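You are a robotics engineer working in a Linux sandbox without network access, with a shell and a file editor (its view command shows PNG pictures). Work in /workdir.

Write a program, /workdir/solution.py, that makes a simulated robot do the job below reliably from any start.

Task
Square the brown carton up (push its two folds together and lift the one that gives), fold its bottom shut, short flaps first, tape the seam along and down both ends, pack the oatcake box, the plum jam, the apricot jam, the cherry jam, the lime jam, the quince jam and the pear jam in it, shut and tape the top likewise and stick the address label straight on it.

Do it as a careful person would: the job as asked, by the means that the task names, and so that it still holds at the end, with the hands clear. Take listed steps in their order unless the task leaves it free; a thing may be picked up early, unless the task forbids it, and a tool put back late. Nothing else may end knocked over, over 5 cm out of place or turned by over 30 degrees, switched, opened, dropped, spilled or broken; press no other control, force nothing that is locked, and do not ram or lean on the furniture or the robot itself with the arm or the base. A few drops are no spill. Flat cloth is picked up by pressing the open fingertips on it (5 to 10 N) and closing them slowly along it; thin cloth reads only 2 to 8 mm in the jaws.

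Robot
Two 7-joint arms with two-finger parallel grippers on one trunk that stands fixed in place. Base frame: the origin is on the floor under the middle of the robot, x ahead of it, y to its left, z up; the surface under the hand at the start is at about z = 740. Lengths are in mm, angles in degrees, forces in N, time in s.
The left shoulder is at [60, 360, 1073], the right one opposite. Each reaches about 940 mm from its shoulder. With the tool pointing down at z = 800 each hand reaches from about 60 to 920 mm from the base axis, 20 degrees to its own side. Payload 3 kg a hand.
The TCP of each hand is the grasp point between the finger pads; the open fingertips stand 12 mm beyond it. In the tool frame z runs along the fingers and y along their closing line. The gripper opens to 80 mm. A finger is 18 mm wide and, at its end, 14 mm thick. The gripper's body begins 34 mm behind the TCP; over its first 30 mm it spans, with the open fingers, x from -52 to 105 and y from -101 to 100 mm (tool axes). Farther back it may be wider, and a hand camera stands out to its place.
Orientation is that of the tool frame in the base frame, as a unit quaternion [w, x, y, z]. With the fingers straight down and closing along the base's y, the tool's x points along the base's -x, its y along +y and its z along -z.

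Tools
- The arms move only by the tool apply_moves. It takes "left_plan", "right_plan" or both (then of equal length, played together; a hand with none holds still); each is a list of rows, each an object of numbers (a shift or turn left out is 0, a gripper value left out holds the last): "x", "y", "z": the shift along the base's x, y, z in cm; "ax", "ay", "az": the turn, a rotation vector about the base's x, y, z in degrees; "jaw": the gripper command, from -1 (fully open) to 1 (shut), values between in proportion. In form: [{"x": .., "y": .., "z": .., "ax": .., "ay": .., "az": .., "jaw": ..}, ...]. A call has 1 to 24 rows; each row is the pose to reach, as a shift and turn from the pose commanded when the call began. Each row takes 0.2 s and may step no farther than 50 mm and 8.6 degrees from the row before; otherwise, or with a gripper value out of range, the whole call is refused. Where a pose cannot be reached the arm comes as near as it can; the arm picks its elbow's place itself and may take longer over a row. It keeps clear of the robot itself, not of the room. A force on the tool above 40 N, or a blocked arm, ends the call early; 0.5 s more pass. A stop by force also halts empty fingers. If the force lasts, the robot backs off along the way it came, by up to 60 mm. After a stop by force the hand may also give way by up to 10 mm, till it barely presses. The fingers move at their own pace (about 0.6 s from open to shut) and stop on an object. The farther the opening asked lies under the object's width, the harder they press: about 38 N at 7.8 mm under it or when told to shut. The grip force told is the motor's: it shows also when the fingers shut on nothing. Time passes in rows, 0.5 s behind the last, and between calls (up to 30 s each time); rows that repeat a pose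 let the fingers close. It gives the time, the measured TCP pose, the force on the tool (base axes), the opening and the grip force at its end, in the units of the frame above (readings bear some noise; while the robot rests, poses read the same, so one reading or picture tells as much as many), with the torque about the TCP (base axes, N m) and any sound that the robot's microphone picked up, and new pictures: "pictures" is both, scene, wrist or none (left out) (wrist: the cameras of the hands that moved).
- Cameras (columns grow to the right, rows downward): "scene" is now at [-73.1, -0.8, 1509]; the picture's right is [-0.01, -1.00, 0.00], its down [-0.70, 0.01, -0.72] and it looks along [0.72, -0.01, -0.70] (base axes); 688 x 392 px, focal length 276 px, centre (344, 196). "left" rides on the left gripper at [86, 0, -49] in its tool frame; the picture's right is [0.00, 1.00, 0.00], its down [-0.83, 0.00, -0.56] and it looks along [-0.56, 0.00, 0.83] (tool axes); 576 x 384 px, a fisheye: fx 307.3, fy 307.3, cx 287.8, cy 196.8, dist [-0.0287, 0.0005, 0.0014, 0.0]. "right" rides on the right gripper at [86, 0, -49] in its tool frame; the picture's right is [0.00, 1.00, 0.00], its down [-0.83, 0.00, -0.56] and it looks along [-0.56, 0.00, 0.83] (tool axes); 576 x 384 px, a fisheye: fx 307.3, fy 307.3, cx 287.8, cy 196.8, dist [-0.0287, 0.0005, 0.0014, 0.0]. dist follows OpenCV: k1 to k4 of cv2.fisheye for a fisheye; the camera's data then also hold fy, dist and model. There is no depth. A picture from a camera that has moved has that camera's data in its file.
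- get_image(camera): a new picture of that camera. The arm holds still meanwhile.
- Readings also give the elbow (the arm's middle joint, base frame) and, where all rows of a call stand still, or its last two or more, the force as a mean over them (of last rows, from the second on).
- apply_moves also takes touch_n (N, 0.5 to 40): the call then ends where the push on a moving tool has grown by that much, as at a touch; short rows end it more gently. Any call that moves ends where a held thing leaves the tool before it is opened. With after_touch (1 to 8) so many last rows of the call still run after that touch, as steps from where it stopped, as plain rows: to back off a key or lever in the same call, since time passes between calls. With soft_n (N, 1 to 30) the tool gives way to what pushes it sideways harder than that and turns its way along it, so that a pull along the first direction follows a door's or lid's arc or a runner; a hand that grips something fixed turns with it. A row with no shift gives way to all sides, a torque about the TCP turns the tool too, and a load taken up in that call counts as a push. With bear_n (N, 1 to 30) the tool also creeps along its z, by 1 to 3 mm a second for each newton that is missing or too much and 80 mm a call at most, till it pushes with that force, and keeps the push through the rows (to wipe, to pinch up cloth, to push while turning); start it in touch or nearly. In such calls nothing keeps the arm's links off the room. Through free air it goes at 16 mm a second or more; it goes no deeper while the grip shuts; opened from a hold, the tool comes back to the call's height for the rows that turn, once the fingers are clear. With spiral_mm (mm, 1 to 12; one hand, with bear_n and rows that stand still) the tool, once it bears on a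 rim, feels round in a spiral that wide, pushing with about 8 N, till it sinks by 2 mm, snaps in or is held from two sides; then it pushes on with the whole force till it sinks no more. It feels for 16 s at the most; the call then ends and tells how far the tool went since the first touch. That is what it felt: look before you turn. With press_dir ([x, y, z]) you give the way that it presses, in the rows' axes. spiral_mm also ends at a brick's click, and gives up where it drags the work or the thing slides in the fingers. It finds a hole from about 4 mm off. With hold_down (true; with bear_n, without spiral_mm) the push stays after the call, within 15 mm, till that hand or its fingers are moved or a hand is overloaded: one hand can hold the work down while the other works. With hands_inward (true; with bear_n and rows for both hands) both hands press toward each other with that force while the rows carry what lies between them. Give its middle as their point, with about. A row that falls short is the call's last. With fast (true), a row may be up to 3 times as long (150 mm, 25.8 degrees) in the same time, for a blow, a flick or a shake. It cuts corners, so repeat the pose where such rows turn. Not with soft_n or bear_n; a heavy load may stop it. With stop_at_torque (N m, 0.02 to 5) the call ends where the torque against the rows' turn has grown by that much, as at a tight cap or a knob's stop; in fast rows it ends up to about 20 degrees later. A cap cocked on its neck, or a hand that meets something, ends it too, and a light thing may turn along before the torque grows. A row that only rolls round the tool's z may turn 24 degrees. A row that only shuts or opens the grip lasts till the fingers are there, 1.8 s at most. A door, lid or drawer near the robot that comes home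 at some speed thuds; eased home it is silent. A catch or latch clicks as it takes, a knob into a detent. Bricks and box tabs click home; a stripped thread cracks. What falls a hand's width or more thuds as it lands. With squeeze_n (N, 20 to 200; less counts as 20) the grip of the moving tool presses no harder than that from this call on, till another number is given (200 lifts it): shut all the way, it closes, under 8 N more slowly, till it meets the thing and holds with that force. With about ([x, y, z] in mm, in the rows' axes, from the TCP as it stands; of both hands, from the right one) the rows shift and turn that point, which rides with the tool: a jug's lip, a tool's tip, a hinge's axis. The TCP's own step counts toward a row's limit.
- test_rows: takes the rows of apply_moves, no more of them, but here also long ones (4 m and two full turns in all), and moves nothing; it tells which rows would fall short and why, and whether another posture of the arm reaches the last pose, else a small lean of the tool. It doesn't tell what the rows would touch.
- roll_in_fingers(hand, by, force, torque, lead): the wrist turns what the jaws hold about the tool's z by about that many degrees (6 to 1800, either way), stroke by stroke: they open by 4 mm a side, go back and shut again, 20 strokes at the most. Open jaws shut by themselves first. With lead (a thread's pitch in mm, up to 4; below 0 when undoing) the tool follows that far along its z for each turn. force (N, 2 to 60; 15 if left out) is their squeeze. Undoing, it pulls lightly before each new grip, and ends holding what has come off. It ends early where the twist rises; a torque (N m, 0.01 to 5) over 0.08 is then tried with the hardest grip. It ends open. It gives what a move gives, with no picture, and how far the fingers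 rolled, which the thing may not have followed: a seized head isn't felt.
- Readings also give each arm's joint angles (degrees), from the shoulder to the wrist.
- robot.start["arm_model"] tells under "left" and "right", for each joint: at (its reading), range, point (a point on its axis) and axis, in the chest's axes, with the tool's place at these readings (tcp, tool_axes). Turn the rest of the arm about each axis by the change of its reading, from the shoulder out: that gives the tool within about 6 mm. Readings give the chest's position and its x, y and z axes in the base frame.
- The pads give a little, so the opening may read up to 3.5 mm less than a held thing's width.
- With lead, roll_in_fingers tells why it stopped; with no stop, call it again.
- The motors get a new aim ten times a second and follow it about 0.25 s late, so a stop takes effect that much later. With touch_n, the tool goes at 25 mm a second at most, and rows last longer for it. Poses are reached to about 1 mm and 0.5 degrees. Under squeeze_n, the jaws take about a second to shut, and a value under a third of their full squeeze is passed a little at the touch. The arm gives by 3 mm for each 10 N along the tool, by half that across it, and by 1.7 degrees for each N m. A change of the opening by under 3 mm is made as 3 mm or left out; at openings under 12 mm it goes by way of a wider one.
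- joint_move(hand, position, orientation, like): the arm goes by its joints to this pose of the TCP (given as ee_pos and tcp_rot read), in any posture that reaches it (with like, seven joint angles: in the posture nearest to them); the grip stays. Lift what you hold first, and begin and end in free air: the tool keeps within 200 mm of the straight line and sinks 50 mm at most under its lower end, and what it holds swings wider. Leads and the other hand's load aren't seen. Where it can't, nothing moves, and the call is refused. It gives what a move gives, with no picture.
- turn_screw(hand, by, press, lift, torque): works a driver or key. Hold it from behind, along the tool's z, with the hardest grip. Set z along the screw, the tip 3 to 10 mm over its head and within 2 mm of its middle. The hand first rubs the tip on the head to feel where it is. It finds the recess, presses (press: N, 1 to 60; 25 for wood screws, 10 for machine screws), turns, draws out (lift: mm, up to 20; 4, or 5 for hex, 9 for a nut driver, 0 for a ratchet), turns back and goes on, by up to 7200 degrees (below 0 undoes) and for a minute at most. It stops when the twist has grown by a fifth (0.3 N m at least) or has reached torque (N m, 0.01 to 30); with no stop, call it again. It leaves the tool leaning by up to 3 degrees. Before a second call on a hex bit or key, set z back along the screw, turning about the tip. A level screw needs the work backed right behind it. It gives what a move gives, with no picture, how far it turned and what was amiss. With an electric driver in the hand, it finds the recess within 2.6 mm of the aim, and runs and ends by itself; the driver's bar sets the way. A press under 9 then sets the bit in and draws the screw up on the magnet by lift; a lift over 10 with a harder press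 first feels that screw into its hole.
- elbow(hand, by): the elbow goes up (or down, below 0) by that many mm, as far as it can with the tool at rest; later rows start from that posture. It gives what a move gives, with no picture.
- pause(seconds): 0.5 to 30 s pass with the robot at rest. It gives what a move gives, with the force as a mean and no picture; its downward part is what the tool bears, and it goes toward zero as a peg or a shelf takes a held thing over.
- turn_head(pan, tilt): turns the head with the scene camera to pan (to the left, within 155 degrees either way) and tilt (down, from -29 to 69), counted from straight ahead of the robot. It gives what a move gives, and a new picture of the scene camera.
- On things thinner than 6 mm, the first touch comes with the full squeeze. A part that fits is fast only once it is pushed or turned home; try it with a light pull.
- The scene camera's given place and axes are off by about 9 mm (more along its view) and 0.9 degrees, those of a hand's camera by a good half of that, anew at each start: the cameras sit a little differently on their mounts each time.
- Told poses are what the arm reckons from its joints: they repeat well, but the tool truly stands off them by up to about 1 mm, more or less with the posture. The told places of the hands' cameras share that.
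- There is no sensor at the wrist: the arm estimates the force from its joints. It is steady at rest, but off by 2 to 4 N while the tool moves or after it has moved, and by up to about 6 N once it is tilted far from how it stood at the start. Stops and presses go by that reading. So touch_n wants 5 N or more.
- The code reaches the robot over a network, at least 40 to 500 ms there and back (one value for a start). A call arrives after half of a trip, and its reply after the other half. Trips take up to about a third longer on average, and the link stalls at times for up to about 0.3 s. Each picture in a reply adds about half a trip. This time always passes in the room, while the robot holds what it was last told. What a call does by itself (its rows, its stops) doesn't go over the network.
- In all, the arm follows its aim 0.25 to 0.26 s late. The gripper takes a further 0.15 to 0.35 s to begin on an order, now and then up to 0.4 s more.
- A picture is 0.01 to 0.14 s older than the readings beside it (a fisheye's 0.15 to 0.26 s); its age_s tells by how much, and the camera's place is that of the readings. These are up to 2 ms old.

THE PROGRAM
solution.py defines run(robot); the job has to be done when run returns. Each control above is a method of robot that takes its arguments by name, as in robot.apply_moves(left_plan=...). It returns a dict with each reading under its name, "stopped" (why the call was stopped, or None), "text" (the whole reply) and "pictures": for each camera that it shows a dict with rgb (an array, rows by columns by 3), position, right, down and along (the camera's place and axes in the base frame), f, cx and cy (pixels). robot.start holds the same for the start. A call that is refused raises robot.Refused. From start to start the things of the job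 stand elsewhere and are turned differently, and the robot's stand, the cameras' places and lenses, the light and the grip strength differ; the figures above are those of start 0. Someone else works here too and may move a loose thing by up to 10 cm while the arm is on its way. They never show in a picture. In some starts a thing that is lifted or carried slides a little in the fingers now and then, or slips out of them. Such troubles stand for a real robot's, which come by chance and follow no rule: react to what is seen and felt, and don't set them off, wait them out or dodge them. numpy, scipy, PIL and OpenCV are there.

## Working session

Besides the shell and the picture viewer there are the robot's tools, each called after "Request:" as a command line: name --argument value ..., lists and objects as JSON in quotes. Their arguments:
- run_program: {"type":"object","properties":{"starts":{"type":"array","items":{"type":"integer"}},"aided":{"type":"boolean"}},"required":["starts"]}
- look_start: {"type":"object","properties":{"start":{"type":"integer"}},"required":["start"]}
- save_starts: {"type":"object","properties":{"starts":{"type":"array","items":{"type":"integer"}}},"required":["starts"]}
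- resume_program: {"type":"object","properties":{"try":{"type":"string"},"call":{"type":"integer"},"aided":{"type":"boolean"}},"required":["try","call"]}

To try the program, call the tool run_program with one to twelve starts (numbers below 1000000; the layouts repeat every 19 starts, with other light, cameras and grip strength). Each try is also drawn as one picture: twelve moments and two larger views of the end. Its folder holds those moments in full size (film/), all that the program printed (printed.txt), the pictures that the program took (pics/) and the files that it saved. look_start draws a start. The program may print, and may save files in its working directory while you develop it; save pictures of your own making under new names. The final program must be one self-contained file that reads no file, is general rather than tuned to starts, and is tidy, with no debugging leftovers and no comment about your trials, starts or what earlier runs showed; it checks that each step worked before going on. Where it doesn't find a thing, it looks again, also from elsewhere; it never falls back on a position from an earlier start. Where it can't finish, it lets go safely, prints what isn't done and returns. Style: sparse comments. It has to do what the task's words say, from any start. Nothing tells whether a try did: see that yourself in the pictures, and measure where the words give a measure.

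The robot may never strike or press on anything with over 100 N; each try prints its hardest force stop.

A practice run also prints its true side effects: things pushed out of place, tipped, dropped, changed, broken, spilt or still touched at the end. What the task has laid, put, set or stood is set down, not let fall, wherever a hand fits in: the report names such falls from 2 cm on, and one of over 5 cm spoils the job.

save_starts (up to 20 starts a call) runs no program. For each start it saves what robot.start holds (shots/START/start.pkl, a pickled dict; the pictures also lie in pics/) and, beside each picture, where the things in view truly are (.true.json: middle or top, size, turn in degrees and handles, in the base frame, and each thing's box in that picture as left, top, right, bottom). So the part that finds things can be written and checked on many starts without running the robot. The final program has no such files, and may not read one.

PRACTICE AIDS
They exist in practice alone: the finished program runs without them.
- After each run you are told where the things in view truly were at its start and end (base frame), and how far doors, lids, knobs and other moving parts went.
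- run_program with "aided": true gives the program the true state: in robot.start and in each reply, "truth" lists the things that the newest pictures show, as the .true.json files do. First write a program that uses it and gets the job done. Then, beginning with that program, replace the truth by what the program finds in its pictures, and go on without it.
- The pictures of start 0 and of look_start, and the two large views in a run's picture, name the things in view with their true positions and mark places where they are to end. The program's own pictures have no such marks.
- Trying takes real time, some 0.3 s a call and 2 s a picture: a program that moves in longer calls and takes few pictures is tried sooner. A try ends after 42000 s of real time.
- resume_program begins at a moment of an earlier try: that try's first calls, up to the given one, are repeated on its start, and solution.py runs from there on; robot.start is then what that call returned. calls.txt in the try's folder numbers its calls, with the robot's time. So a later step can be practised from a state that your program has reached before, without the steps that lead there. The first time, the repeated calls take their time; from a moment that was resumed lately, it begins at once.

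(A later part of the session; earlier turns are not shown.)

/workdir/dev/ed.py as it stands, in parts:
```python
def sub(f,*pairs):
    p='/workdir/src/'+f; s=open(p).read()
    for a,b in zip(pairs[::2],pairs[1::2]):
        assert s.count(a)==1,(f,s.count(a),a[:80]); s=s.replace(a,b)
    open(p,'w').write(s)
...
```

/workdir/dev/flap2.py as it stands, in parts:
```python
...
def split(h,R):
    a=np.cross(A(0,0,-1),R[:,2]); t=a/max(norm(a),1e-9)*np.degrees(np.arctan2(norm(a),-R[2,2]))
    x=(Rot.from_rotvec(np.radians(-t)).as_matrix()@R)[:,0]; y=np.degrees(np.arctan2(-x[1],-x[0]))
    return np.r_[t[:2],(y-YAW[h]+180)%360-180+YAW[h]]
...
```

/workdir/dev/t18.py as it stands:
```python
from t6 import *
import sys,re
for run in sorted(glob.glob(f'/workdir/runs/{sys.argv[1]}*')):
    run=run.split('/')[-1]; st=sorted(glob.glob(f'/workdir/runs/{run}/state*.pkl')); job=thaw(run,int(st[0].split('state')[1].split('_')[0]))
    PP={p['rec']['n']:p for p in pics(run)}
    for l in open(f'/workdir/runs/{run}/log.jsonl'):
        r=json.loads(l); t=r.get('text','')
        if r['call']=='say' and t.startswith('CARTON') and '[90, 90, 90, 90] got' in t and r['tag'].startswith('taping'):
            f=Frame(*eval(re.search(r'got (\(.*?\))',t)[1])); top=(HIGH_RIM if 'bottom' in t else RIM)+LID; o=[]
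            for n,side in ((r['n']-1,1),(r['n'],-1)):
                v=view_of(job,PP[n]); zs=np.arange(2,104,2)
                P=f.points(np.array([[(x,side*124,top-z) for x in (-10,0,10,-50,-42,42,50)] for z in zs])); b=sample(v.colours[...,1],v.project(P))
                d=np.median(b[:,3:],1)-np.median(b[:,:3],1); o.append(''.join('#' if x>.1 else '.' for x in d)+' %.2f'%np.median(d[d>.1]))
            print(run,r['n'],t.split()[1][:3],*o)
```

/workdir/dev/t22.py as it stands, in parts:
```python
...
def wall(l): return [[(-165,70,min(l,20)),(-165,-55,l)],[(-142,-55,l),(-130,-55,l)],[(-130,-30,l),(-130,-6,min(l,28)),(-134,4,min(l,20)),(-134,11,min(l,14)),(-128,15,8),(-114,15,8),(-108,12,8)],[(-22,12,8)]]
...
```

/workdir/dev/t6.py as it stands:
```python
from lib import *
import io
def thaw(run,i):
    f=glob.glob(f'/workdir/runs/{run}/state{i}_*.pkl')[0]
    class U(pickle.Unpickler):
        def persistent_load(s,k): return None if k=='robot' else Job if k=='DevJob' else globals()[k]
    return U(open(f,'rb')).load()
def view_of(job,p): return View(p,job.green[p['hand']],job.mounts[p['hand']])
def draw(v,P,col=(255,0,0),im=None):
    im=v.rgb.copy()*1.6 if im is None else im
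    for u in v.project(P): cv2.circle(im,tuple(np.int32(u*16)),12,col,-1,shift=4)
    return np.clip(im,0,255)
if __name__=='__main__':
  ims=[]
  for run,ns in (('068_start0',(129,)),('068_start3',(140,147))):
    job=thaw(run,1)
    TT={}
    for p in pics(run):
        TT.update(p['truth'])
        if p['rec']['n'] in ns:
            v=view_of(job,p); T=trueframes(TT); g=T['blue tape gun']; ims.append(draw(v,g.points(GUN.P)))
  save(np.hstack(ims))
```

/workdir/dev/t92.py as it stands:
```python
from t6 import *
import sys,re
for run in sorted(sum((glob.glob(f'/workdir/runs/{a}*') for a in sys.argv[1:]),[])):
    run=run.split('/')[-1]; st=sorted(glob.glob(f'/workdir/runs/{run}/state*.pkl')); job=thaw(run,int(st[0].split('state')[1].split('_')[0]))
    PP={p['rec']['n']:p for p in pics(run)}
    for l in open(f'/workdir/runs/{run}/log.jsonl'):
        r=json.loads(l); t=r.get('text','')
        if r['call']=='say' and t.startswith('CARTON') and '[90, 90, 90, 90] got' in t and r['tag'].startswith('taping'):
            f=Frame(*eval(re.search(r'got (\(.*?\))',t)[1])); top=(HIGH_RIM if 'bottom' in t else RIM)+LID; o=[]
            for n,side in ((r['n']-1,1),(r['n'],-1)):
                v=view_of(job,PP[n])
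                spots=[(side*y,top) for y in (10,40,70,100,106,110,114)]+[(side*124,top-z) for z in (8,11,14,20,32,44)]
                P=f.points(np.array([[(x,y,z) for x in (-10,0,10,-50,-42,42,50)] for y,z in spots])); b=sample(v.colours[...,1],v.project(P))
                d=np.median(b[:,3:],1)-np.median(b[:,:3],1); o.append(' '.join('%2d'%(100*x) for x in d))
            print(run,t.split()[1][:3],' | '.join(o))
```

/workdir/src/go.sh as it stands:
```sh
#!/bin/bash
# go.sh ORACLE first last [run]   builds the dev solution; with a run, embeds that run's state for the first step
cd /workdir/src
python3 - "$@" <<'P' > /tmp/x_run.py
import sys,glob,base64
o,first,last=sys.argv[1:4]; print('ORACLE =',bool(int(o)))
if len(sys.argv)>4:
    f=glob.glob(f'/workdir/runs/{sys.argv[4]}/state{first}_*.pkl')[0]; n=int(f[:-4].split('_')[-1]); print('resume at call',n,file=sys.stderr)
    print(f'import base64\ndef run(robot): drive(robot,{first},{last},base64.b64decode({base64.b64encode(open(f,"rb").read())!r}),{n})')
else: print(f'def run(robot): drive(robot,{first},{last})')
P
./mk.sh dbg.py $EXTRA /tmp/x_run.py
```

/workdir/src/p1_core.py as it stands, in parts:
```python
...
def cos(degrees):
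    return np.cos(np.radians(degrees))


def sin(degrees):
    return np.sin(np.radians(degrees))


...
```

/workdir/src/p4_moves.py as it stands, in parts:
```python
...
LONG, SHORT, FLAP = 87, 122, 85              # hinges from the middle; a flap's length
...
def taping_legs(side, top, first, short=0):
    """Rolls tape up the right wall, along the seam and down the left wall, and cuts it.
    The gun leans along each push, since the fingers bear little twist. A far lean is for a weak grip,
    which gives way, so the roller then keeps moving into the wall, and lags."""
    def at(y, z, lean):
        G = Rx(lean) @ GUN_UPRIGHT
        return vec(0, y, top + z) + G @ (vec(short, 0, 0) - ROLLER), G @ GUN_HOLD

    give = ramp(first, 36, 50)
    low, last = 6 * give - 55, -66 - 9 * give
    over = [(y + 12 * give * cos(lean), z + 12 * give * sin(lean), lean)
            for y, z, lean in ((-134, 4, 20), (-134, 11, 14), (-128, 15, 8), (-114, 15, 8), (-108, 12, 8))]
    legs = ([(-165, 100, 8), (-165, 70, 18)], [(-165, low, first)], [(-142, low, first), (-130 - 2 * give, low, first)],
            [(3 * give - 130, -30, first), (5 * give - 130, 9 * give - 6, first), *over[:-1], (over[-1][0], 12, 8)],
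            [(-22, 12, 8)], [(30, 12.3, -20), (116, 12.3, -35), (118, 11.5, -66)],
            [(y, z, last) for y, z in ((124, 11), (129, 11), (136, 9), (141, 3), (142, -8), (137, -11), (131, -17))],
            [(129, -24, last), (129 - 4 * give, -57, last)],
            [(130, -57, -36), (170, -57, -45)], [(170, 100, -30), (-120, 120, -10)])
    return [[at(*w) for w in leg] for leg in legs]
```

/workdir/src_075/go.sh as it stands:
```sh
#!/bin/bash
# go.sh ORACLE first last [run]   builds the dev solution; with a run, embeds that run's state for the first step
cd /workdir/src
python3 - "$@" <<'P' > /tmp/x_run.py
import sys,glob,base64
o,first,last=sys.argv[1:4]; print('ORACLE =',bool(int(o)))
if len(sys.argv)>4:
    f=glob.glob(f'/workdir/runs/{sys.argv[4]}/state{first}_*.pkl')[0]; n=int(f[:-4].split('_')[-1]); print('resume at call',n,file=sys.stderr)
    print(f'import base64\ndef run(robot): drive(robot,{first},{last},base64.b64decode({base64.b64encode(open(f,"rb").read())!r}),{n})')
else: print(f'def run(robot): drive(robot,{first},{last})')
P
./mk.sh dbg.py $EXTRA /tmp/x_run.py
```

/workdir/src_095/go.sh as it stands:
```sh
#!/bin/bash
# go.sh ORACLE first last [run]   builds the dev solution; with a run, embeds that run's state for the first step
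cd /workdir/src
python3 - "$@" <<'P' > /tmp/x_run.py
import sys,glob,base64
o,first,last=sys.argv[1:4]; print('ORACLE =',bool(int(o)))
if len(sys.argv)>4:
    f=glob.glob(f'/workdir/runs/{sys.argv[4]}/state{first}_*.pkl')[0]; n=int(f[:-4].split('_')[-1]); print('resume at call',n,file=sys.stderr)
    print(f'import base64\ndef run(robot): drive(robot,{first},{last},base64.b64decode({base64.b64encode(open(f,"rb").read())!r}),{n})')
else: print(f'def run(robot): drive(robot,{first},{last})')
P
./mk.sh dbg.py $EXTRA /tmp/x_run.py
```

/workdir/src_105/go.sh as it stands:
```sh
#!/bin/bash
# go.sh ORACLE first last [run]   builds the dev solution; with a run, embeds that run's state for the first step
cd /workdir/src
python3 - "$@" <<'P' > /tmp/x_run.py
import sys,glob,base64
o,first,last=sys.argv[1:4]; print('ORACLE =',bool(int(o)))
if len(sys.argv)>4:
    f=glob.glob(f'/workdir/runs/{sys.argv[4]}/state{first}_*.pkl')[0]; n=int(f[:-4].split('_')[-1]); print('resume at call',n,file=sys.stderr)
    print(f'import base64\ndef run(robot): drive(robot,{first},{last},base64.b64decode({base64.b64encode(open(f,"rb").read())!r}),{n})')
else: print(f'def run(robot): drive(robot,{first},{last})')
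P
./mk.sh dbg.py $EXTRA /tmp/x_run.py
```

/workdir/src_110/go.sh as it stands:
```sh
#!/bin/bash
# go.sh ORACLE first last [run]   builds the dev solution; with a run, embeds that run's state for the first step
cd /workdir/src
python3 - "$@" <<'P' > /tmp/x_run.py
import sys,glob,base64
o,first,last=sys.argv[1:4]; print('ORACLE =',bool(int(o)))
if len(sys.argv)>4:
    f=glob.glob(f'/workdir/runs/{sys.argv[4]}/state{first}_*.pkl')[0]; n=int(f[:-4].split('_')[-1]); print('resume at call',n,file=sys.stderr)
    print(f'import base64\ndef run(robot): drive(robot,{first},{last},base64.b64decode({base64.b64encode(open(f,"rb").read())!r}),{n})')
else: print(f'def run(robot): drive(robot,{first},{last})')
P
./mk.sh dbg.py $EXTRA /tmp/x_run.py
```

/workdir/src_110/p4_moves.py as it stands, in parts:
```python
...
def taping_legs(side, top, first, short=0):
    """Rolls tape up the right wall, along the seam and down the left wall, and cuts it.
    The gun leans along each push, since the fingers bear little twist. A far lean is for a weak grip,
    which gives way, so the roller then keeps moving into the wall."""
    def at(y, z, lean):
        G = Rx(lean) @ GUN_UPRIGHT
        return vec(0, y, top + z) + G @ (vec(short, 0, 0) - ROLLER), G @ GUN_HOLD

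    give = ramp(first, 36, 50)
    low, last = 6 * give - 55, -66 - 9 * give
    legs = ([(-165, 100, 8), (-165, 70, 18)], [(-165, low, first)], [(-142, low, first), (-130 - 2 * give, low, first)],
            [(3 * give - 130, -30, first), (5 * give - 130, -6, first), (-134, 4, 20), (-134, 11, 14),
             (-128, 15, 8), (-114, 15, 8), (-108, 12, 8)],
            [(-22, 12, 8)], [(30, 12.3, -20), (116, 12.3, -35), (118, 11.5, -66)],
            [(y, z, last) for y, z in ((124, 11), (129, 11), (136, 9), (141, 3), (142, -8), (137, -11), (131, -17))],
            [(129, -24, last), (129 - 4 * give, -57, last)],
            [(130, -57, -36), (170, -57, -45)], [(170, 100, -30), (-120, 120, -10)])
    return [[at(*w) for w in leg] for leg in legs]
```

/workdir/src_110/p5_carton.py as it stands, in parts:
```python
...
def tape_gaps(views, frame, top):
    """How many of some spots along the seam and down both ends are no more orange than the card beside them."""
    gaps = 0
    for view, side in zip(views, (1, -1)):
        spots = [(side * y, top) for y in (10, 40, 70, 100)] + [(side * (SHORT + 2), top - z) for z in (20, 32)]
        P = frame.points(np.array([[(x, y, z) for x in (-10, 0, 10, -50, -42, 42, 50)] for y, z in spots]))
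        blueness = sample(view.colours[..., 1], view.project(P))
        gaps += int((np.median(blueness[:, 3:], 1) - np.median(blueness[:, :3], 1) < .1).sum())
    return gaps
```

```bash
cd /workdir/dev; python3 - <<'E'
import json,numpy as np
np.set_printoptions(precision=2,suppress=True)
for run in '110_start91','111_start91','112_start91','110_start82':
    print(run)
    L=[r for r in map(json.loads,open(f'/workdir/runs/{run}/log.jsonl')) if 'run_tape' in r.get('where','') and 'get_ready' not in r['where'] and 'right_ee_pos' in r][4:15]
    for r in L: print(r['n'],r['where'].split('run_tape:')[1][:4],np.array(r['right_ee_pos']).round(),np.array(r['right_contact_force']).round(),np.array(r['right_wrist_torque']),r['right_gripper_width'],r['note'][:40])
E
```

```text
110_start91
209 1770 [ 612. -379.  974.] [ 1. -1. -0.] [0.27 0.33 0.25] 22.0 
210 1772 [ 618. -349.  975.] [-1. -6. -2.] [-0.36  0.12  0.17] 22.8 heard: rip
211 1773 [ 628. -296. 1075.] [-1. -2. -4.] [-0.01 -0.05 -0.06] 23.1 heard: rip
212 1773 [ 642. -224. 1124.] [-1. -7. 10.] [-0.38  0.11  0.09] 23.4 heard: rip
213 1776 [ 658. -141. 1122.] [ -3. -10.   9.] [-1.7   0.8   0.17] 34.3 
214 1777 [ 658. -137. 1117.] [-0. -0. -2.] [ 0.4   0.22 -0.05] 22.0 heard: snap
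215 1778 [ 658. -137. 1118.] [-0. -1. -2.] [0.39 0.35 0.08] 22.0 
216 1779 [ 682.   -5. 1123.] [-1. -2. -2.] [0.38 0.15 0.19] 22.0 
217 1779 [ 707.  125. 1109.] [ 0. -2. -2.] [0.47 0.08 0.32] 22.0 
218 1779 [ 723.  208. 1043.] [-0. -1. -2.] [0.56 0.09 0.12] 22.0 
219 1780 [ 722.  208. 1043.] [ 0.  0. -2.] [ 0.62 -0.08 -0.03] 22.0 
111_start91
209 1794 [ 616. -378.  974.] [ 1.  0. -1.] [0.24 0.41 0.11] 22.0 
210 1796 [ 622. -348.  974.] [-2. -6. -2.] [-0.38  0.16  0.14] 22.8 heard: rip
211 1797 [ 628. -313. 1053.] [-1. -2. -4.] [-0.16 -0.08  0.02] 24.1 heard: rip
212 1797 [ 636. -263. 1117.] [-1. -1. -3.] [ 0.22 -0.1   0.04] 22.0 
213 1797 [ 648. -204. 1123.] [-1. -3. 10.] [0.71 0.24 0.22] 22.0 heard: snap, rip
214 1800 [ 660. -136. 1123.] [-1. -3.  7.] [0.65 0.1  0.41] 22.0 heard: rip, rip
215 1801 [ 660. -136. 1122.] [-1. -3.  7.] [0.68 0.03 0.41] 22.0 
216 1802 [ 660. -136. 1122.] [-1. -1.  6.] [ 0.71  0.11 -0.02] 22.0 
217 1803 [ 683.   -3. 1130.] [-1. -2. 10.] [-0.23 -0.09  0.24] 22.0 heard: rip, rip
218 1803 [ 706.  126. 1113.] [ 0. -3.  4.] [-0.19  0.08  0.2 ] 22.4 heard: rip, rip
219 1803 [ 721.  210. 1044.] [ 1. -0.  2.] [-0.02  0.    0.06] 22.0 heard: rip
112_start91
211 1795 [ 612. -378.  973.] [ 0. -1. -1.] [0.18 0.39 0.31] 22.0 
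212 1797 [ 619. -350.  973.] [-1. -7. -1.] [-0.39  0.18  0.33] 22.8 
213 1798 [ 623. -322. 1045.] [-1. -5. -3.] [-0.53  0.06 -0.03] 24.1 heard: rip
214 1798 [ 634. -264. 1104.] [-0. -4. -3.] [-0.15 -0.02  0.11] 23.4 
215 1798 [ 644. -211. 1116.] [-0. -5.  1.] [-0.24  0.47  0.3 ] 25.9 heard: rip, rip
216 1799 [ 644. -210. 1115.] [-0. -5.  0.] [-0.31  0.51  0.29] 25.9 
217 1799 [ 644. -210. 1114.] [-1. -4. -1.] [-0.38  0.41  0.23] 25.9 
218 1799 [ 644. -210. 1113.] [-1. -4. -0.] [-0.31  0.49  0.19] 25.9 
219 1799 [ 644. -210. 1111.] [-1. -3. -1.] [-0.32  0.45  0.1 ] 25.9 
220 1799 [ 644. -210. 1110.] [-2. -3. -0.] [-0.31  0.44  0.09] 25.9 
221 1799 [ 644. -211. 1109.] [-1. -3. -0.] [-0.27  0.5   0.11] 25.9 
110_start82
178 1770 [ 554. -345.  975.] [-7. -4. -7.] [-0.56 -0.27  0.7 ] 22.0 
179 1772 [ 561. -316.  975.] [ -8. -10.  -5.] [-0.91  0.    0.54] 22.3 heard: rip
180 1773 [ 572. -263. 1076.] [-8. -6. -6.] [-0.59 -0.08  0.5 ] 23.0 heard: rip
181 1773 [ 589. -188. 1122.] [-7. -7.  2.] [ 0.01 -0.33  0.65] 22.0 heard: rip
182 1776 [ 608. -104. 1122.] [-7. -7.  2.] [-0.04 -0.43  0.69] 22.0 heard: rip, rip
183 1777 [ 608. -104. 1121.] [-7. -6.  2.] [ 0.03 -0.43  0.69] 22.0 
184 1778 [ 608. -104. 1121.] [-8. -6.  2.] [ 0.16 -0.43  0.64] 22.0 
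185 1779 [ 636.   26. 1129.] [-8. -6.  6.] [-0.83  0.08  0.59] 22.0 heard: rip, rip
186 1779 [ 663.  156. 1112.] [-8. -7.  2.] [-0.89 -0.02  0.69] 22.3 heard: rip, rip
187 1779 [ 682.  238. 1044.] [-8. -5. -2.] [-0.48 -0.03  0.53] 22.3 
188 1780 [ 681.  239. 1044.] [-7. -3. -4.] [-0.49 -0.1   0.42] 22.3 
```

```bash
cd /workdir/dev; cat > e.py <<'E'
from ed import *
sub('p4_moves.py','''    over = [(y + 12 * give * cos(lean), z + 12 * give * sin(lean), lean)
            for y, z, lean in ((-134, 4, 20), (-134, 11, 14), (-128, 15, 8), (-114, 15, 8), (-108, 12, 8))]
''','','''            [(3 * give - 130, -30, first), (5 * give - 130, 9 * give - 6, first), *over[:-1], (over[-1][0], 12, 8)],
            [(-22, 12, 8)],''',
'''            [(3 * give - 130, -30, first), (5 * give - 130, 9 * give - 6, first), (-133, 7, first - 6), (-133, 12, 28),
             (-127, 15, 24), (-114, 15, 24), (-106, 12, 20)],
            [(-85, 12, 14), (-22, 12, 8)],''',
'''which gives way, so the roller then keeps moving into the wall, and lags."""''','''which gives way, so the roller then keeps moving into the wall."""''')
sub('p5_carton.py','(10, 40, 70, 100)] + [(side * (SHORT + 2), top - z) for z in (20, 32)]','(10, 35, 60, 85, 110)] + [(side * (SHORT + 2), top - z) for z in (10, 22, 34)]')
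E
python3 e.py; cat > t93.py <<'E'
import json,sys,numpy as np
np.set_printoptions(precision=2,suppress=True)
for run in sys.argv[1:]:
    print(run)
    L=[r for r in map(json.loads,open(f'/workdir/runs/{run}/log.jsonl')) if 'run_tape' in r.get('where','') and 'get_ready' not in r['where'] and 'right_ee_pos' in r][4:22]
    t=np.array(L[0]['right_contact_force']); u=np.array(L[0]['right_wrist_torque'])
    for r in L: print(r['n'],r['where'].split('run_tape:')[1][:4],np.array(r['right_ee_pos']).round(),(r['right_contact_force']-t).round(),(r['right_wrist_torque']-u)[0].round(2),r['right_gripper_width'],r['note'][:40])
E
cd ../src;  ./go.sh 0 5 5 110_start91
```

```text
resume at call 173
```

Request:
resume_program --try "110_start91" --call 173 --aided true

```text
start 91: the program ran to its end; ended at 584 s after 67 calls; force stops 0; side effects: none; picture: runs/113_start91/film.png
truly, at the start (base frame, mm): brown carton middle [695.0, 106.0, 742.0], turned -78.0 degrees; oatcake box middle [783.0, 423.0, 770.0], turned 158.0 degrees; brown carton inside top [652.0, 97.0, 828.0], turned -78.0 degrees; plum jam middle [661.0, 293.0, 772.0], turned 42.0 degrees; apricot jam middle [664.0, 400.0, 772.0], turned 167.0 degrees; cherry jam middle [781.0, 303.0, 772.0], turned -119.0 degrees; lime jam middle [650.0, -226.0, 772.0], turned 106.0 degrees; quince jam middle [674.0, -336.0, 772.0], turned 67.0 degrees; pear jam middle [736.0, -227.0, 772.0], turned -77.0 degrees; address label middle [941.0, 284.0, 815.0], turned -77.0 degrees; brown carton back bottom flap middle [638.0, -80.0, 752.0], turned to 0.0 degrees (shut 90.0, open 0.0); brown carton back wall middle [730.0, -60.0, 752.0], turned to 178.0 degrees (shut 90.0, open 0.0);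 brown carton back top flap middle [822.0, -41.0, 752.0], turned to 0.0 degrees (shut 90.0, open 0.0); brown carton left bottom flap middle [600.0, 122.0, 749.0], turned to 0.0 degrees (shut 90.0, open 0.0); brown carton left wall middle [688.0, 140.0, 749.0], turned to 2.0 degrees (shut 90.0, open 0.0); brown carton front bottom flap middle [603.0, 87.0, 742.0], turned to 0.0 degrees (shut 90.0, open 0.0)
truly, at the end (base frame, mm): brown carton middle [587.0, -44.0, 876.0], turned -100.0 degrees; oatcake box middle [783.0, 423.0, 770.0], turned 158.0 degrees; brown carton inside top [672.0, -59.0, 921.0], turned -100.0 degrees; plum jam middle [688.0, 516.0, 772.0], turned 42.0 degrees; apricot jam middle [664.0, 400.0, 772.0], turned 167.0 degrees; cherry jam middle [736.0, 323.0, 772.0], turned -119.0 degrees; lime jam middle [639.0, -449.0, 772.0], turned 105.0 degrees; quince jam middle [795.0, -438.0, 772.0], turned 37.0 degrees; pear jam middle [723.0, -474.0, 772.0], turned 13.0 degrees; address label middle [941.0, 284.0, 815.0], turned -77.0 degrees; brown carton left wall middle [693.0, 61.0, 876.0], turned to 89.9 degrees (shut 90.0, open 0.0); brown carton left bottom flap middle [686.0, 18.0, 923.0], turned to 89.7 degrees (shut 90.0, open 0.0); brown carton right wall middle [651.0, -179.0, 876.0], turned to 89.9 degrees (shut 90.0, open 0.0); brown carton right bottom flap middle [658.0, -137.0, 923.0], turned to 89.7 degrees (shut 90.0, open 0.0); brown carton back bottom flap middle [715.0, -67.0, 927.0], turned to 90.0 degrees (shut 90.0, open 0.0); brown carton front bottom flap middle [629.0, -52.0, 927.0], turned to 90.0 degrees (shut 90.0, open 0.0)
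truly, parts that move: brown carton back bottom flap turns from 90 (shut) to 0 (open) degrees: 0 at the start, 0 to 90.1 on the way, 90 at the end; brown carton back wall turns from 90 (shut) to 0 (open) degrees: 178 at the start, 90.1 to 178 on the way, 90.1 at the end; brown carton back top flap turns from 90 (shut) to 0 (open) degrees: 0 at the start, 0 to 0.8 on the way, 0.8 at the end; brown carton left bottom flap turns from 90 (shut) to 0 (open) degrees: 0 at the start, 0 to 89.8 on the way, 89.7 at the end; brown carton left wall turns from 90 (shut) to 0 (open) degrees: 2 at the start, 2 to 89.9 on the way, 89.9 at the end; brown carton front bottom flap turns from 90 (shut) to 0 (open) degrees: 0 at the start, 0 to 90 on the way, 90 at the end; brown carton right bottom flap turns from 90 (shut) to 0 (open) degrees: 86.7 at the start, 86.7 to 89.8 on the way, 89.7 at the end; brown carton right wall turns from 90 (shut) to 0 (open) degrees: 89.9 at the start, 89.9 to 89.9 on the way, 89.9 at the end
done 240 248
```

```bash
cd /workdir/dev; python3 t93.py 113_start91; python3 t92.py 113;  python3 t18.py 113
```

```text
113_start91
209 1794 [ 612. -379.  975.] [0. 0. 0.] 0.0 22.0 
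210 1796 [ 619. -349.  975.] [-1. -6.  1.] -0.45 22.8 
211 1797 [ 623. -322. 1065.] [ 0. -3. -1.] -0.29 23.1 heard: rip, rip
212 1797 [ 636. -253. 1105.] [1. 0. 6.] 0.81 22.4 heard: rip, rip
213 1798 [ 636. -254. 1104.] [ 1. -1.  6.] 0.8 22.4 
214 1798 [ 636. -254. 1104.] [ 1. -1.  6.] 0.79 22.4 
215 1798 [ 635. -254. 1103.] [ 1. -1.  7.] 0.81 22.8 
216 1800 [ 658. -136. 1120.] [ 1. -2.  8.] 0.8 23.1 heard: rip, rip
217 1801 [ 658. -136. 1120.] [ 0. -2.  9.] 0.81 23.1 
218 1802 [ 658. -136. 1120.] [-0. -1.  9.] 0.68 23.1 
219 1803 [ 682.   -4. 1133.] [ 2. -0. 20.] 0.5 24.5 heard: rip, rip
220 1803 [ 705.  125. 1110.] [ 1. -1.  4.] 0.01 22.8 heard: rip, rip
221 1803 [ 721.  208. 1044.] [ 0. -0.  4.] 0.02 22.0 heard: rip, rip
222 1804 [ 720.  208. 1044.] [ 1. -0.  4.] 0.08 22.0 
223 1805 [ 720.  207. 1044.] [1. 1. 4.] 0.06 22.0 
224 1806 [ 721.  208. 1044.] [1. 0. 3.] 0.06 22.0 
225 1807 [725. 237. 990.] [2. 6. 2.] 0.94 23.4 heard: rip
226 1808 [724. 230. 950.] [2. 5. 0.] 1.01 24.5 heard: rip
113_start91 bot 33 36 40 41 43 42 46 57 62 58 58 58 59 | 36 37 40 42 43 44 47 47 49 46 44 47 47
113_start91 240 bot ##############################..................... 0.59 ##############################..................... 0.47
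```

```bash
cd /workdir/dev; cat > e.py <<'E'
from ed import *
sub('p4_moves.py','''(-114, 15, 24), (-106, 12, 20)],
            [(-85, 12, 14), (-22, 12, 8)],''','''(-114, 15, 24), (-108, 12, 20), (-106, 12, 10)],
            [(-22, 12, 8)],''')
E
python3 e.py; cd ../src; grep -n -A22 "^def taping_legs" p4_moves.py; ./go.sh 0 5 5 110_start91
```

```text
210:def taping_legs(side, top, first, short=0):
211-    """Rolls tape up the right wall, along the seam and down the left wall, and cuts it.
212-    The gun leans along each push, since the fingers bear little twist. A far lean is for a weak grip,
213-    which gives way, so the roller then keeps moving into the wall."""
214-    def at(y, z, lean):
215-        G = Rx(lean) @ GUN_UPRIGHT
216-        return vec(0, y, top + z) + G @ (vec(short, 0, 0) - ROLLER), G @ GUN_HOLD
217-
218-    give = ramp(first, 36, 50)
219-    low, last = 6 * give - 55, -66 - 9 * give
220-    legs = ([(-165, 100, 8), (-165, 70, 18)], [(-165, low, first)], [(-142, low, first), (-130 - 2 * give, low, first)],
221-            [(3 * give - 130, -30, first), (5 * give - 130, 9 * give - 6, first), (-133, 7, first - 6), (-133, 12, 28),
222-             (-127, 15, 24), (-114, 15, 24), (-108, 12, 20), (-106, 12, 10)],
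223-            [(-22, 12, 8)], [(30, 12.3, -20), (116, 12.3, -35), (118, 11.5, -66)],
224-            [(y, z, last) for y, z in ((124, 11), (129, 11), (136, 9), (141, 3), (142, -8), (137, -11), (131, -17))],
225-            [(129, -24, last), (129 - 4 * give, -57, last)],
226-            [(130, -57, -36), (170, -57, -45)], [(170, 100, -30), (-120, 120, -10)])
227-    return [[at(*w) for w in leg] for leg in legs]
228-
229-resume at call 173
```

Request:
resume_program --try "110_start91" --call 173 --aided true

```text
start 91: the program ran to its end; ended at 583 s after 66 calls; force stops 0; side effects: none; picture: runs/114_start91/film.png
truly, at the start (base frame, mm): brown carton middle [695.0, 106.0, 742.0], turned -78.0 degrees; oatcake box middle [783.0, 423.0, 770.0], turned 158.0 degrees; brown carton inside top [652.0, 97.0, 828.0], turned -78.0 degrees; plum jam middle [661.0, 293.0, 772.0], turned 42.0 degrees; apricot jam middle [664.0, 400.0, 772.0], turned 167.0 degrees; cherry jam middle [781.0, 303.0, 772.0], turned -119.0 degrees; lime jam middle [650.0, -226.0, 772.0], turned 106.0 degrees; quince jam middle [674.0, -336.0, 772.0], turned 67.0 degrees; pear jam middle [736.0, -227.0, 772.0], turned -77.0 degrees; address label middle [941.0, 284.0, 815.0], turned -77.0 degrees; brown carton back bottom flap middle [638.0, -80.0, 752.0], turned to 0.0 degrees (shut 90.0, open 0.0); brown carton back wall middle [730.0, -60.0, 752.0], turned to 178.0 degrees (shut 90.0, open 0.0); brown carton back top flap middle [822.0, -41.0, 752.0], turned to 0.0 degrees (shut 90.0, open 0.0); brown carton left bottom flap middle [600.0, 122.0, 749.0], turned to 0.0 degrees (shut 90.0, open 0.0); brown carton left wall middle [688.0, 140.0, 749.0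], turned to 2.0 degrees (shut 90.0, open 0.0); brown carton front bottom flap middle [603.0, 87.0, 742.0], turned to 0.0 degrees (shut 90.0, open 0.0)
truly, at the end (base frame, mm): brown carton middle [587.0, -44.0, 876.0], turned -100.0 degrees; oatcake box middle [783.0, 423.0, 770.0], turned 158.0 degrees; brown carton inside top [673.0, -59.0, 921.0], turned -100.0 degrees; plum jam middle [688.0, 516.0, 772.0], turned 42.0 degrees; apricot jam middle [664.0, 400.0, 772.0], turned 167.0 degrees; cherry jam middle [736.0, 323.0, 772.0], turned -119.0 degrees; lime jam middle [639.0, -449.0, 772.0], turned 105.0 degrees; quince jam middle [795.0, -438.0, 772.0], turned 37.0 degrees; pear jam middle [723.0, -474.0, 772.0], turned 13.0 degrees; address label middle [941.0, 284.0, 815.0], turned -77.0 degrees; brown carton left wall middle [695.0, 61.0, 876.0], turned to 89.9 degrees (shut 90.0, open 0.0); brown carton right wall middle [651.0, -179.0, 876.0], turned to 89.9 degrees (shut 90.0, open 0.0); brown carton left bottom flap middle [687.0, 18.0, 923.0], turned to 89.7 degrees (shut 90.0, open 0.0); brown carton right bottom flap middle [659.0, -136.0, 923.0], turned to 89.7 degrees (shut 90.0, open 0.0); brown carton back bottom flap middle [716.0, -67.0, 927.0], turned to 90.0 degrees (shut 90.0, open 0.0); brown carton front bottom flap middle [630.0, -51.0, 927.0], turned to 90.0 degrees (shut 90.0, open 0.0)
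truly, parts that move: brown carton back bottom flap turns from 90 (shut) to 0 (open) degrees: 0 at the start, 0 to 90.1 on the way, 90 at the end; brown carton back wall turns from 90 (shut) to 0 (open) degrees: 178 at the start, 90 to 178 on the way, 90.1 at the end; brown carton back top flap turns from 90 (shut) to 0 (open) degrees: 0 at the start, 0 to 0.3 on the way, 0.3 at the end; brown carton left bottom flap turns from 90 (shut) to 0 (open) degrees: 0 at the start, 0 to 89.8 on the way, 89.7 at the end; brown carton left wall turns from 90 (shut) to 0 (open) degrees: 2 at the start, 2 to 90 on the way, 89.9 at the end; brown carton front bottom flap turns from 90 (shut) to 0 (open) degrees: 0 at the start, 0 to 90.1 on the way, 90 at the end; brown carton right bottom flap turns from 90 (shut) to 0 (open) degrees: 86.7 at the start, 86.7 to 89.8 on the way, 89.7 at the end; brown carton right wall turns from 90 (shut) to 0 (open) degrees: 89.9 at the start, 89.9 to 90 on the way, 89.9 at the end
done 239 267
```

```bash
cd /workdir/dev; python3 t93.py 114_start91; python3 t92.py 114;  python3 t18.py 114
```

```text
114_start91
209 1794 [ 614. -378.  975.] [0. 0. 0.] 0.0 22.0 
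210 1796 [ 620. -349.  974.] [-2. -8. -0.] -0.51 22.8 heard: rip
211 1797 [ 625. -314. 1075.] [-0. -3. -2.] -0.27 22.8 heard: rip
212 1797 [ 642. -224. 1118.] [ 0. -3.  6.] 0.53 22.8 heard: rip, rip
213 1798 [ 642. -224. 1118.] [-0. -3.  8.] 0.58 22.8 
214 1800 [ 659. -136. 1120.] [-1. -3.  6.] 0.42 22.8 heard: rip, rip
215 1801 [ 659. -136. 1120.] [-1. -3.  6.] 0.45 22.8 
216 1802 [ 659. -136. 1120.] [-1. -1.  6.] 0.67 22.8 
217 1803 [ 683.   -3. 1132.] [ 0. -1. 18.] 0.31 23.4 heard: rip, rip
218 1803 [ 707.  125. 1111.] [-0. -3.  5.] -0.1 22.8 heard: rip, rip, rip
219 1803 [ 722.  208. 1044.] [-1. -1.  3.] -0.06 22.4 
220 1804 [ 722.  208. 1044.] [-1. -1.  2.] -0.08 22.4 
221 1805 [ 722.  208. 1044.] [-1. -0.  4.] -0.01 22.4 
222 1806 [ 722.  208. 1044.] [-1. -1.  3.] 0.0 22.4 
223 1807 [726. 237. 990.] [0. 5. 1.] 0.91 23.1 heard: rip
224 1808 [725. 231. 951.] [ 1.  5. -0.] 0.97 24.1 heard: rip
225 1809 [ 713.  166. 1024.] [0. 7. 1.] 0.78 24.5 
226 1809 [ 724.  214. 1023.] [-2. -2. -2.] 0.33 24.5 
114_start91 bot 32 36 39 43 43 46 48 64 60 60 63 56 58 | 34 38 40 41 44 44 47 43 44 44 42 42 46
114_start91 239 bot ##############################..................... 0.58 ##############################..................... 0.44
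```

```bash
cd /workdir/src; ./go.sh 0 0 99; rm -rf ../src_115; cp -r ../src ../src_115
```

```text
(no output)
```

Request:
run_program --starts '[85,86,88,89,90,92,93,94,102,103,106,110]' --aided true

```text
start 85: the program ran to its end; ended at 1236 s after 523 calls; force stops 0; side effects: none; picture: runs/115_start85/film.png
truly, at the start (base frame, mm): brown carton middle [720.0, 70.0, 742.0], turned -90.0 degrees; oatcake box middle [659.0, 442.0, 770.0], turned 43.0 degrees; brown carton inside top [675.0, 70.0, 828.0], turned -90.0 degrees; plum jam middle [613.0, 284.0, 772.0], turned -103.0 degrees; apricot jam middle [559.0, 390.0, 772.0], turned -67.0 degrees; cherry jam middle [690.0, 257.0, 772.0], turned -75.0 degrees; lime jam middle [605.0, -287.0, 772.0], turned -82.0 degrees; quince jam middle [577.0, -427.0, 772.0], turned -133.0 degrees; pear jam middle [690.0, -287.0, 772.0], turned -75.0 degrees; address label middle [845.0, 295.0, 815.0], turned -90.0 degrees; brown carton back bottom flap middle [626.0, -100.0, 752.0], turned to 0.0 degrees (shut 90.0, open 0.0); brown carton back wall middle [720.0, -100.0, 752.0], turned to 178.0 degrees (shut 90.0, open 0.0); blue tape gun middle [834.0, -371.0, 769.0], turned 10.0 degrees; brown carton back top flap middle [814.0, -100.0, 752.0], turned to 0.0 degrees (shut 90.0, open 0.0); brown carton left bottom flap middle [630.0, 105.0, 749.0], turned to 0.0 degrees (shut 90.0, open 0.0); label feeder middle [871.0, 295.0, 777.0], turned -90.0 degrees
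truly, at the end (base frame, mm): brown carton middle [710.0, -46.0, 792.0], turned -100.0 degrees; address label middle [667.0, -41.0, 845.0], turned 169.0 degrees; brown carton right top flap middle [610.0, -108.0, 839.0], turned to 89.9 degrees (shut 90.0, open 0.0); brown carton right wall middle [603.0, -150.0, 792.0], turned to 89.9 degrees (shut 90.0, open 0.0); brown carton left top flap middle [638.0, 47.0, 839.0], turned to 89.9 degrees (shut 90.0, open 0.0); brown carton left wall middle [646.0, 90.0, 792.0], turned to 89.9 degrees (shut 90.0, open 0.0); brown carton back top flap middle [581.0, -23.0, 843.0], turned to 90.2 degrees (shut 90.0, open 0.0); brown carton front top flap middle [667.0, -38.0, 843.0], turned to 90.2 degrees (shut 90.0, open 0.0); brown carton back wall middle [539.0, -15.0, 792.0], turned to 90.1 degrees (shut 90.0, open 0.0); blue tape gun middle [838.0, -372.0, 769.0], turned 10.0 degrees; label feeder middle [871.0, 295.0, 777.0], turned -90.0 degrees
truly, parts that move: brown carton back bottom flap turns from 90 (shut) to 0 (open) degrees: 0 at the start, 0 to 90.2 on the way, 90 at the end; brown carton back wall turns from 90 (shut) to 0 (open) degrees: 178 at the start, 45 to 178 on the way, 90.1 at the end; brown carton back top flap turns from 90 (shut) to 0 (open) degrees: 0 at the start, -39.8 to 90.3 on the way, 90.2 at the end; brown carton left bottom flap turns from 90 (shut) to 0 (open) degrees: 0 at the start, 0 to 101.3 on the way, 89.7 at the end; brown carton front bottom flap turns from 90 (shut) to 0 (open) degrees: 0 at the start, 0 to 90.2 on the way, 90 at the end; brown carton left wall turns from 90 (shut) to 0 (open) degrees: 2 at the start, 2 to 135 on the way, 89.9 at the end; brown carton left top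 flap turns from 90 (shut) to 0 (open) degrees: 0 at the start, -111.5 to 101.4 on the way, 89.9 at the end; brown carton right bottom flap turns from 90 (shut) to 0 (open) degrees: -0 at the start, -0 to 100.7 on the way, 89.7 at the end
done 523 1312

start 86: the program ran to its end; ended at 1254 s after 506 calls; force stops 0; side effects: none; picture: runs/115_start86/film.png
truly, at the start (base frame, mm): oatcake box middle [591.0, 286.0, 770.0], turned -71.0 degrees; brown carton inside top [675.0, 70.0, 828.0], turned -90.0 degrees; plum jam middle [817.0, 415.0, 772.0], turned -59.0 degrees; apricot jam middle [722.0, 248.0, 772.0], turned -165.0 degrees; cherry jam middle [639.0, 424.0, 772.0], turned -73.0 degrees; lime jam middle [567.0, -307.0, 772.0], turned -147.0 degrees; quince jam middle [597.0, -423.0, 772.0], turned -159.0 degrees; pear jam middle [690.0, -287.0, 772.0], turned -75.0 degrees; address label middle [845.0, 295.0, 815.0], turned -90.0 degrees; brown carton back bottom flap middle [626.0, -100.0, 752.0], turned to 0.0 degrees (shut 90.0, open 0.0); brown carton back wall middle [720.0, -100.0, 752.0], turned to 178.0 degrees (shut 90.0, open 0.0); brown carton back top flap middle [814.0, -100.0, 752.0], turned to 0.0 degrees (shut 90.0, open 0.0); brown carton left bottom flap middle [630.0, 105.0, 749.0], turned to 0.0 degrees (shut 90.0, open 0.0); brown carton front bottom flap middle [626.0, 70.0, 742.0], turned to 0.0 degrees (shut 90.0, open 0.0); brown carton left wall middle [720.0, 105.0, 749.0], turned to 2.0 degrees (shut 90.0, open 0.0); brown carton front top flap middle [814.0, 70.0, 742.0], turned to 0.0 degrees (shut 90.0, open 0.0)
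truly, at the end (base frame, mm): brown carton middle [709.0, -45.0, 792.0], turned -100.0 degrees; address label middle [667.0, -40.0, 845.0], turned 170.0 degrees; brown carton right top flap middle [610.0, -108.0, 839.0], turned to 89.7 degrees (shut 90.0, open 0.0); brown carton right wall middle [602.0, -150.0, 792.0], turned to 89.9 degrees (shut 90.0, open 0.0); brown carton left top flap middle [637.0, 47.0, 839.0], turned to 89.7 degrees (shut 90.0, open 0.0); brown carton left wall middle [644.0, 90.0, 792.0], turned to 89.9 degrees (shut 90.0, open 0.0); brown carton back top flap middle [580.0, -23.0, 843.0], turned to 90.0 degrees (shut 90.0, open 0.0); brown carton front top flap middle [666.0, -38.0, 843.0], turned to 90.0 degrees (shut 90.0, open 0.0); brown carton back wall middle [538.0, -15.0, 792.0], turned to 90.1 degrees (shut 90.0, open 0.0); blue tape gun middle [833.0, -370.0, 769.0], turned 11.0 degrees; label feeder middle [870.0, 295.0, 777.0], turned -90.0 degrees
truly, parts that move: brown carton back bottom flap turns from 90 (shut) to 0 (open) degrees: 0 at the start, -0.8 to 90.1 on the way, 90 at the end; brown carton back wall turns from 90 (shut) to 0 (open) degrees: 178 at the start, 45.3 to 178 on the way, 90.1 at the end; brown carton back top flap turns from 90 (shut) to 0 (open) degrees: 0 at the start, -40 to 90.1 on the way, 90 at the end; brown carton left bottom flap turns from 90 (shut) to 0 (open) degrees: 0 at the start, 0 to 101.4 on the way, 89.7 at the end; brown carton front bottom flap turns from 90 (shut) to 0 (open) degrees: 0 at the start, -0.5 to 90.1 on the way, 90 at the end; brown carton left wall turns from 90 (shut) to 0 (open) degrees: 2 at the start, 2 to 134.7 on the way, 89.9 at the end; brown carton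 front top flap turns from 90 (shut) to 0 (open) degrees: 0 at the start, -41.3 to 90 on the way, 90 at the end; brown carton left top flap turns from 90 (shut) to 0 (open) degrees: 0 at the start, -111 to 101.3 on the way, 89.7 at the end
done 506 1328

start 88: the program ran to its end; ended at 1187 s after 531 calls; force stops 0; side effects: none; picture: runs/115_start88/film.png
truly, at the start (base frame, mm): oatcake box middle [806.0, 414.0, 770.0], turned 142.0 degrees; brown carton inside top [675.0, 70.0, 828.0], turned -90.0 degrees; plum jam middle [901.0, 144.0, 772.0], turned -10.0 degrees; apricot jam middle [560.0, 375.0, 772.0], turned -144.0 degrees; cherry jam middle [750.0, 246.0, 772.0], turned -175.0 degrees; lime jam middle [560.0, -296.0, 772.0], turned 59.0 degrees; quince jam middle [558.0, -387.0, 772.0], turned 37.0 degrees; pear jam middle [690.0, -287.0, 772.0], turned -75.0 degrees; address label middle [845.0, 295.0, 815.0], turned -90.0 degrees; brown carton left bottom flap middle [630.0, 105.0, 749.0], turned to 0.0 degrees (shut 90.0, open 0.0); brown carton front bottom flap middle [626.0, 70.0, 742.0], turned to 0.0 degrees (shut 90.0, open 0.0); brown carton back bottom flap middle [626.0, -100.0, 752.0], turned to 0.0 degrees (shut 90.0, open 0.0); brown carton left wall middle [720.0, 105.0, 749.0], turned to 2.0 degrees (shut 90.0, open 0.0); brown carton back wall middle [720.0, -100.0, 752.0], turned to 178.0 degrees (shut 90.0, open 0.0); brown carton left top flap middle [810.0, 105.0, 749.0], turned to 0.0 degrees (shut 90.0, open 0.0)
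truly, at the end (base frame, mm): brown carton middle [705.0, -43.0, 792.0], turned -100.0 degrees; address label middle [663.0, -35.0, 845.0], turned 170.0 degrees; brown carton right top flap middle [606.0, -105.0, 839.0], turned to 89.9 degrees (shut 90.0, open 0.0); brown carton right wall middle [598.0, -147.0, 792.0], turned to 89.9 degrees (shut 90.0, open 0.0); brown carton left top flap middle [633.0, 50.0, 839.0], turned to 89.9 degrees (shut 90.0, open 0.0); brown carton left wall middle [641.0, 92.0, 792.0], turned to 89.9 degrees (shut 90.0, open 0.0); brown carton back top flap middle [576.0, -20.0, 843.0], turned to 90.2 degrees (shut 90.0, open 0.0); brown carton front top flap middle [662.0, -35.0, 843.0], turned to 90.2 degrees (shut 90.0, open 0.0); brown carton back wall middle [534.0, -12.0, 792.0], turned to 90.1 degrees (shut 90.0, open 0.0); blue tape gun middle [833.0, -371.0, 769.0], turned 11.0 degrees; label feeder middle [871.0, 295.0, 777.0], turned -90.0 degrees
truly, parts that move: brown carton left bottom flap turns from 90 (shut) to 0 (open) degrees: 0 at the start, 0 to 100.9 on the way, 89.7 at the end; brown carton front bottom flap turns from 90 (shut) to 0 (open) degrees: 0 at the start, 0 to 90.3 on the way, 90 at the end; brown carton back bottom flap turns from 90 (shut) to 0 (open) degrees: 0 at the start, 0 to 90.3 on the way, 90 at the end; brown carton left wall turns from 90 (shut) to 0 (open) degrees: 2 at the start, 2 to 135 on the way, 89.9 at the end; brown carton back wall turns from 90 (shut) to 0 (open) degrees: 178 at the start, 45 to 178 on the way, 90.1 at the end; brown carton left top flap turns from 90 (shut) to 0 (open) degrees: 0 at the start, -111.9 to 101.6 on the way, 89.9 at the end; brown carton right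 bottom flap turns from 90 (shut) to 0 (open) degrees: -0 at the start, -0 to 100.4 on the way, 89.7 at the end; brown carton right wall turns from 90 (shut) to 0 (open) degrees: 2 at the start, 2 to 135 on the way, 89.9 at the end
done 531 1273

start 89: the program ran to its end; ended at 1248 s after 562 calls; force stops 0; side effects: none; picture: runs/115_start89/film.png
truly, at the start (base frame, mm): brown carton middle [665.0, 173.0, 742.0], turned -67.0 degrees; oatcake box middle [619.0, 498.0, 770.0], turned 0.0 degrees; brown carton inside top [624.0, 156.0, 828.0], turned -67.0 degrees; plum jam middle [716.0, 402.0, 772.0], turned -44.0 degrees; apricot jam middle [744.0, 553.0, 772.0], turned -98.0 degrees; cherry jam middle [951.0, 234.0, 772.0], turned -174.0 degrees; lime jam middle [592.0, -159.0, 772.0], turned 46.0 degrees; quince jam middle [584.0, -283.0, 772.0], turned 22.0 degrees; pear jam middle [756.0, -166.0, 772.0], turned -54.0 degrees; address label middle [877.0, 376.0, 815.0], turned -98.0 degrees; brown carton left wall middle [651.0, 206.0, 749.0], turned to 2.0 degrees (shut 90.0, open 0.0); brown carton left bottom flap middle [568.0, 171.0, 749.0], turned to 0.0 degrees (shut 90.0, open 0.0); brown carton left top flap middle [734.0, 241.0, 749.0], turned to 0.0 degrees (shut 90.0, open 0.0); brown carton back bottom flap middle [644.0, -20.0, 752.0], turned to 0.0 degrees (shut 90.0, open 0.0); brown carton front bottom flap middle [578.0, 137.0, 742.0], turned to 0.0 degrees (shut 90.0, open 0.0); brown carton front top flap middle [751.0, 210.0, 742.0], turned to 0.0 degrees (shut 90.0, open 0.0)
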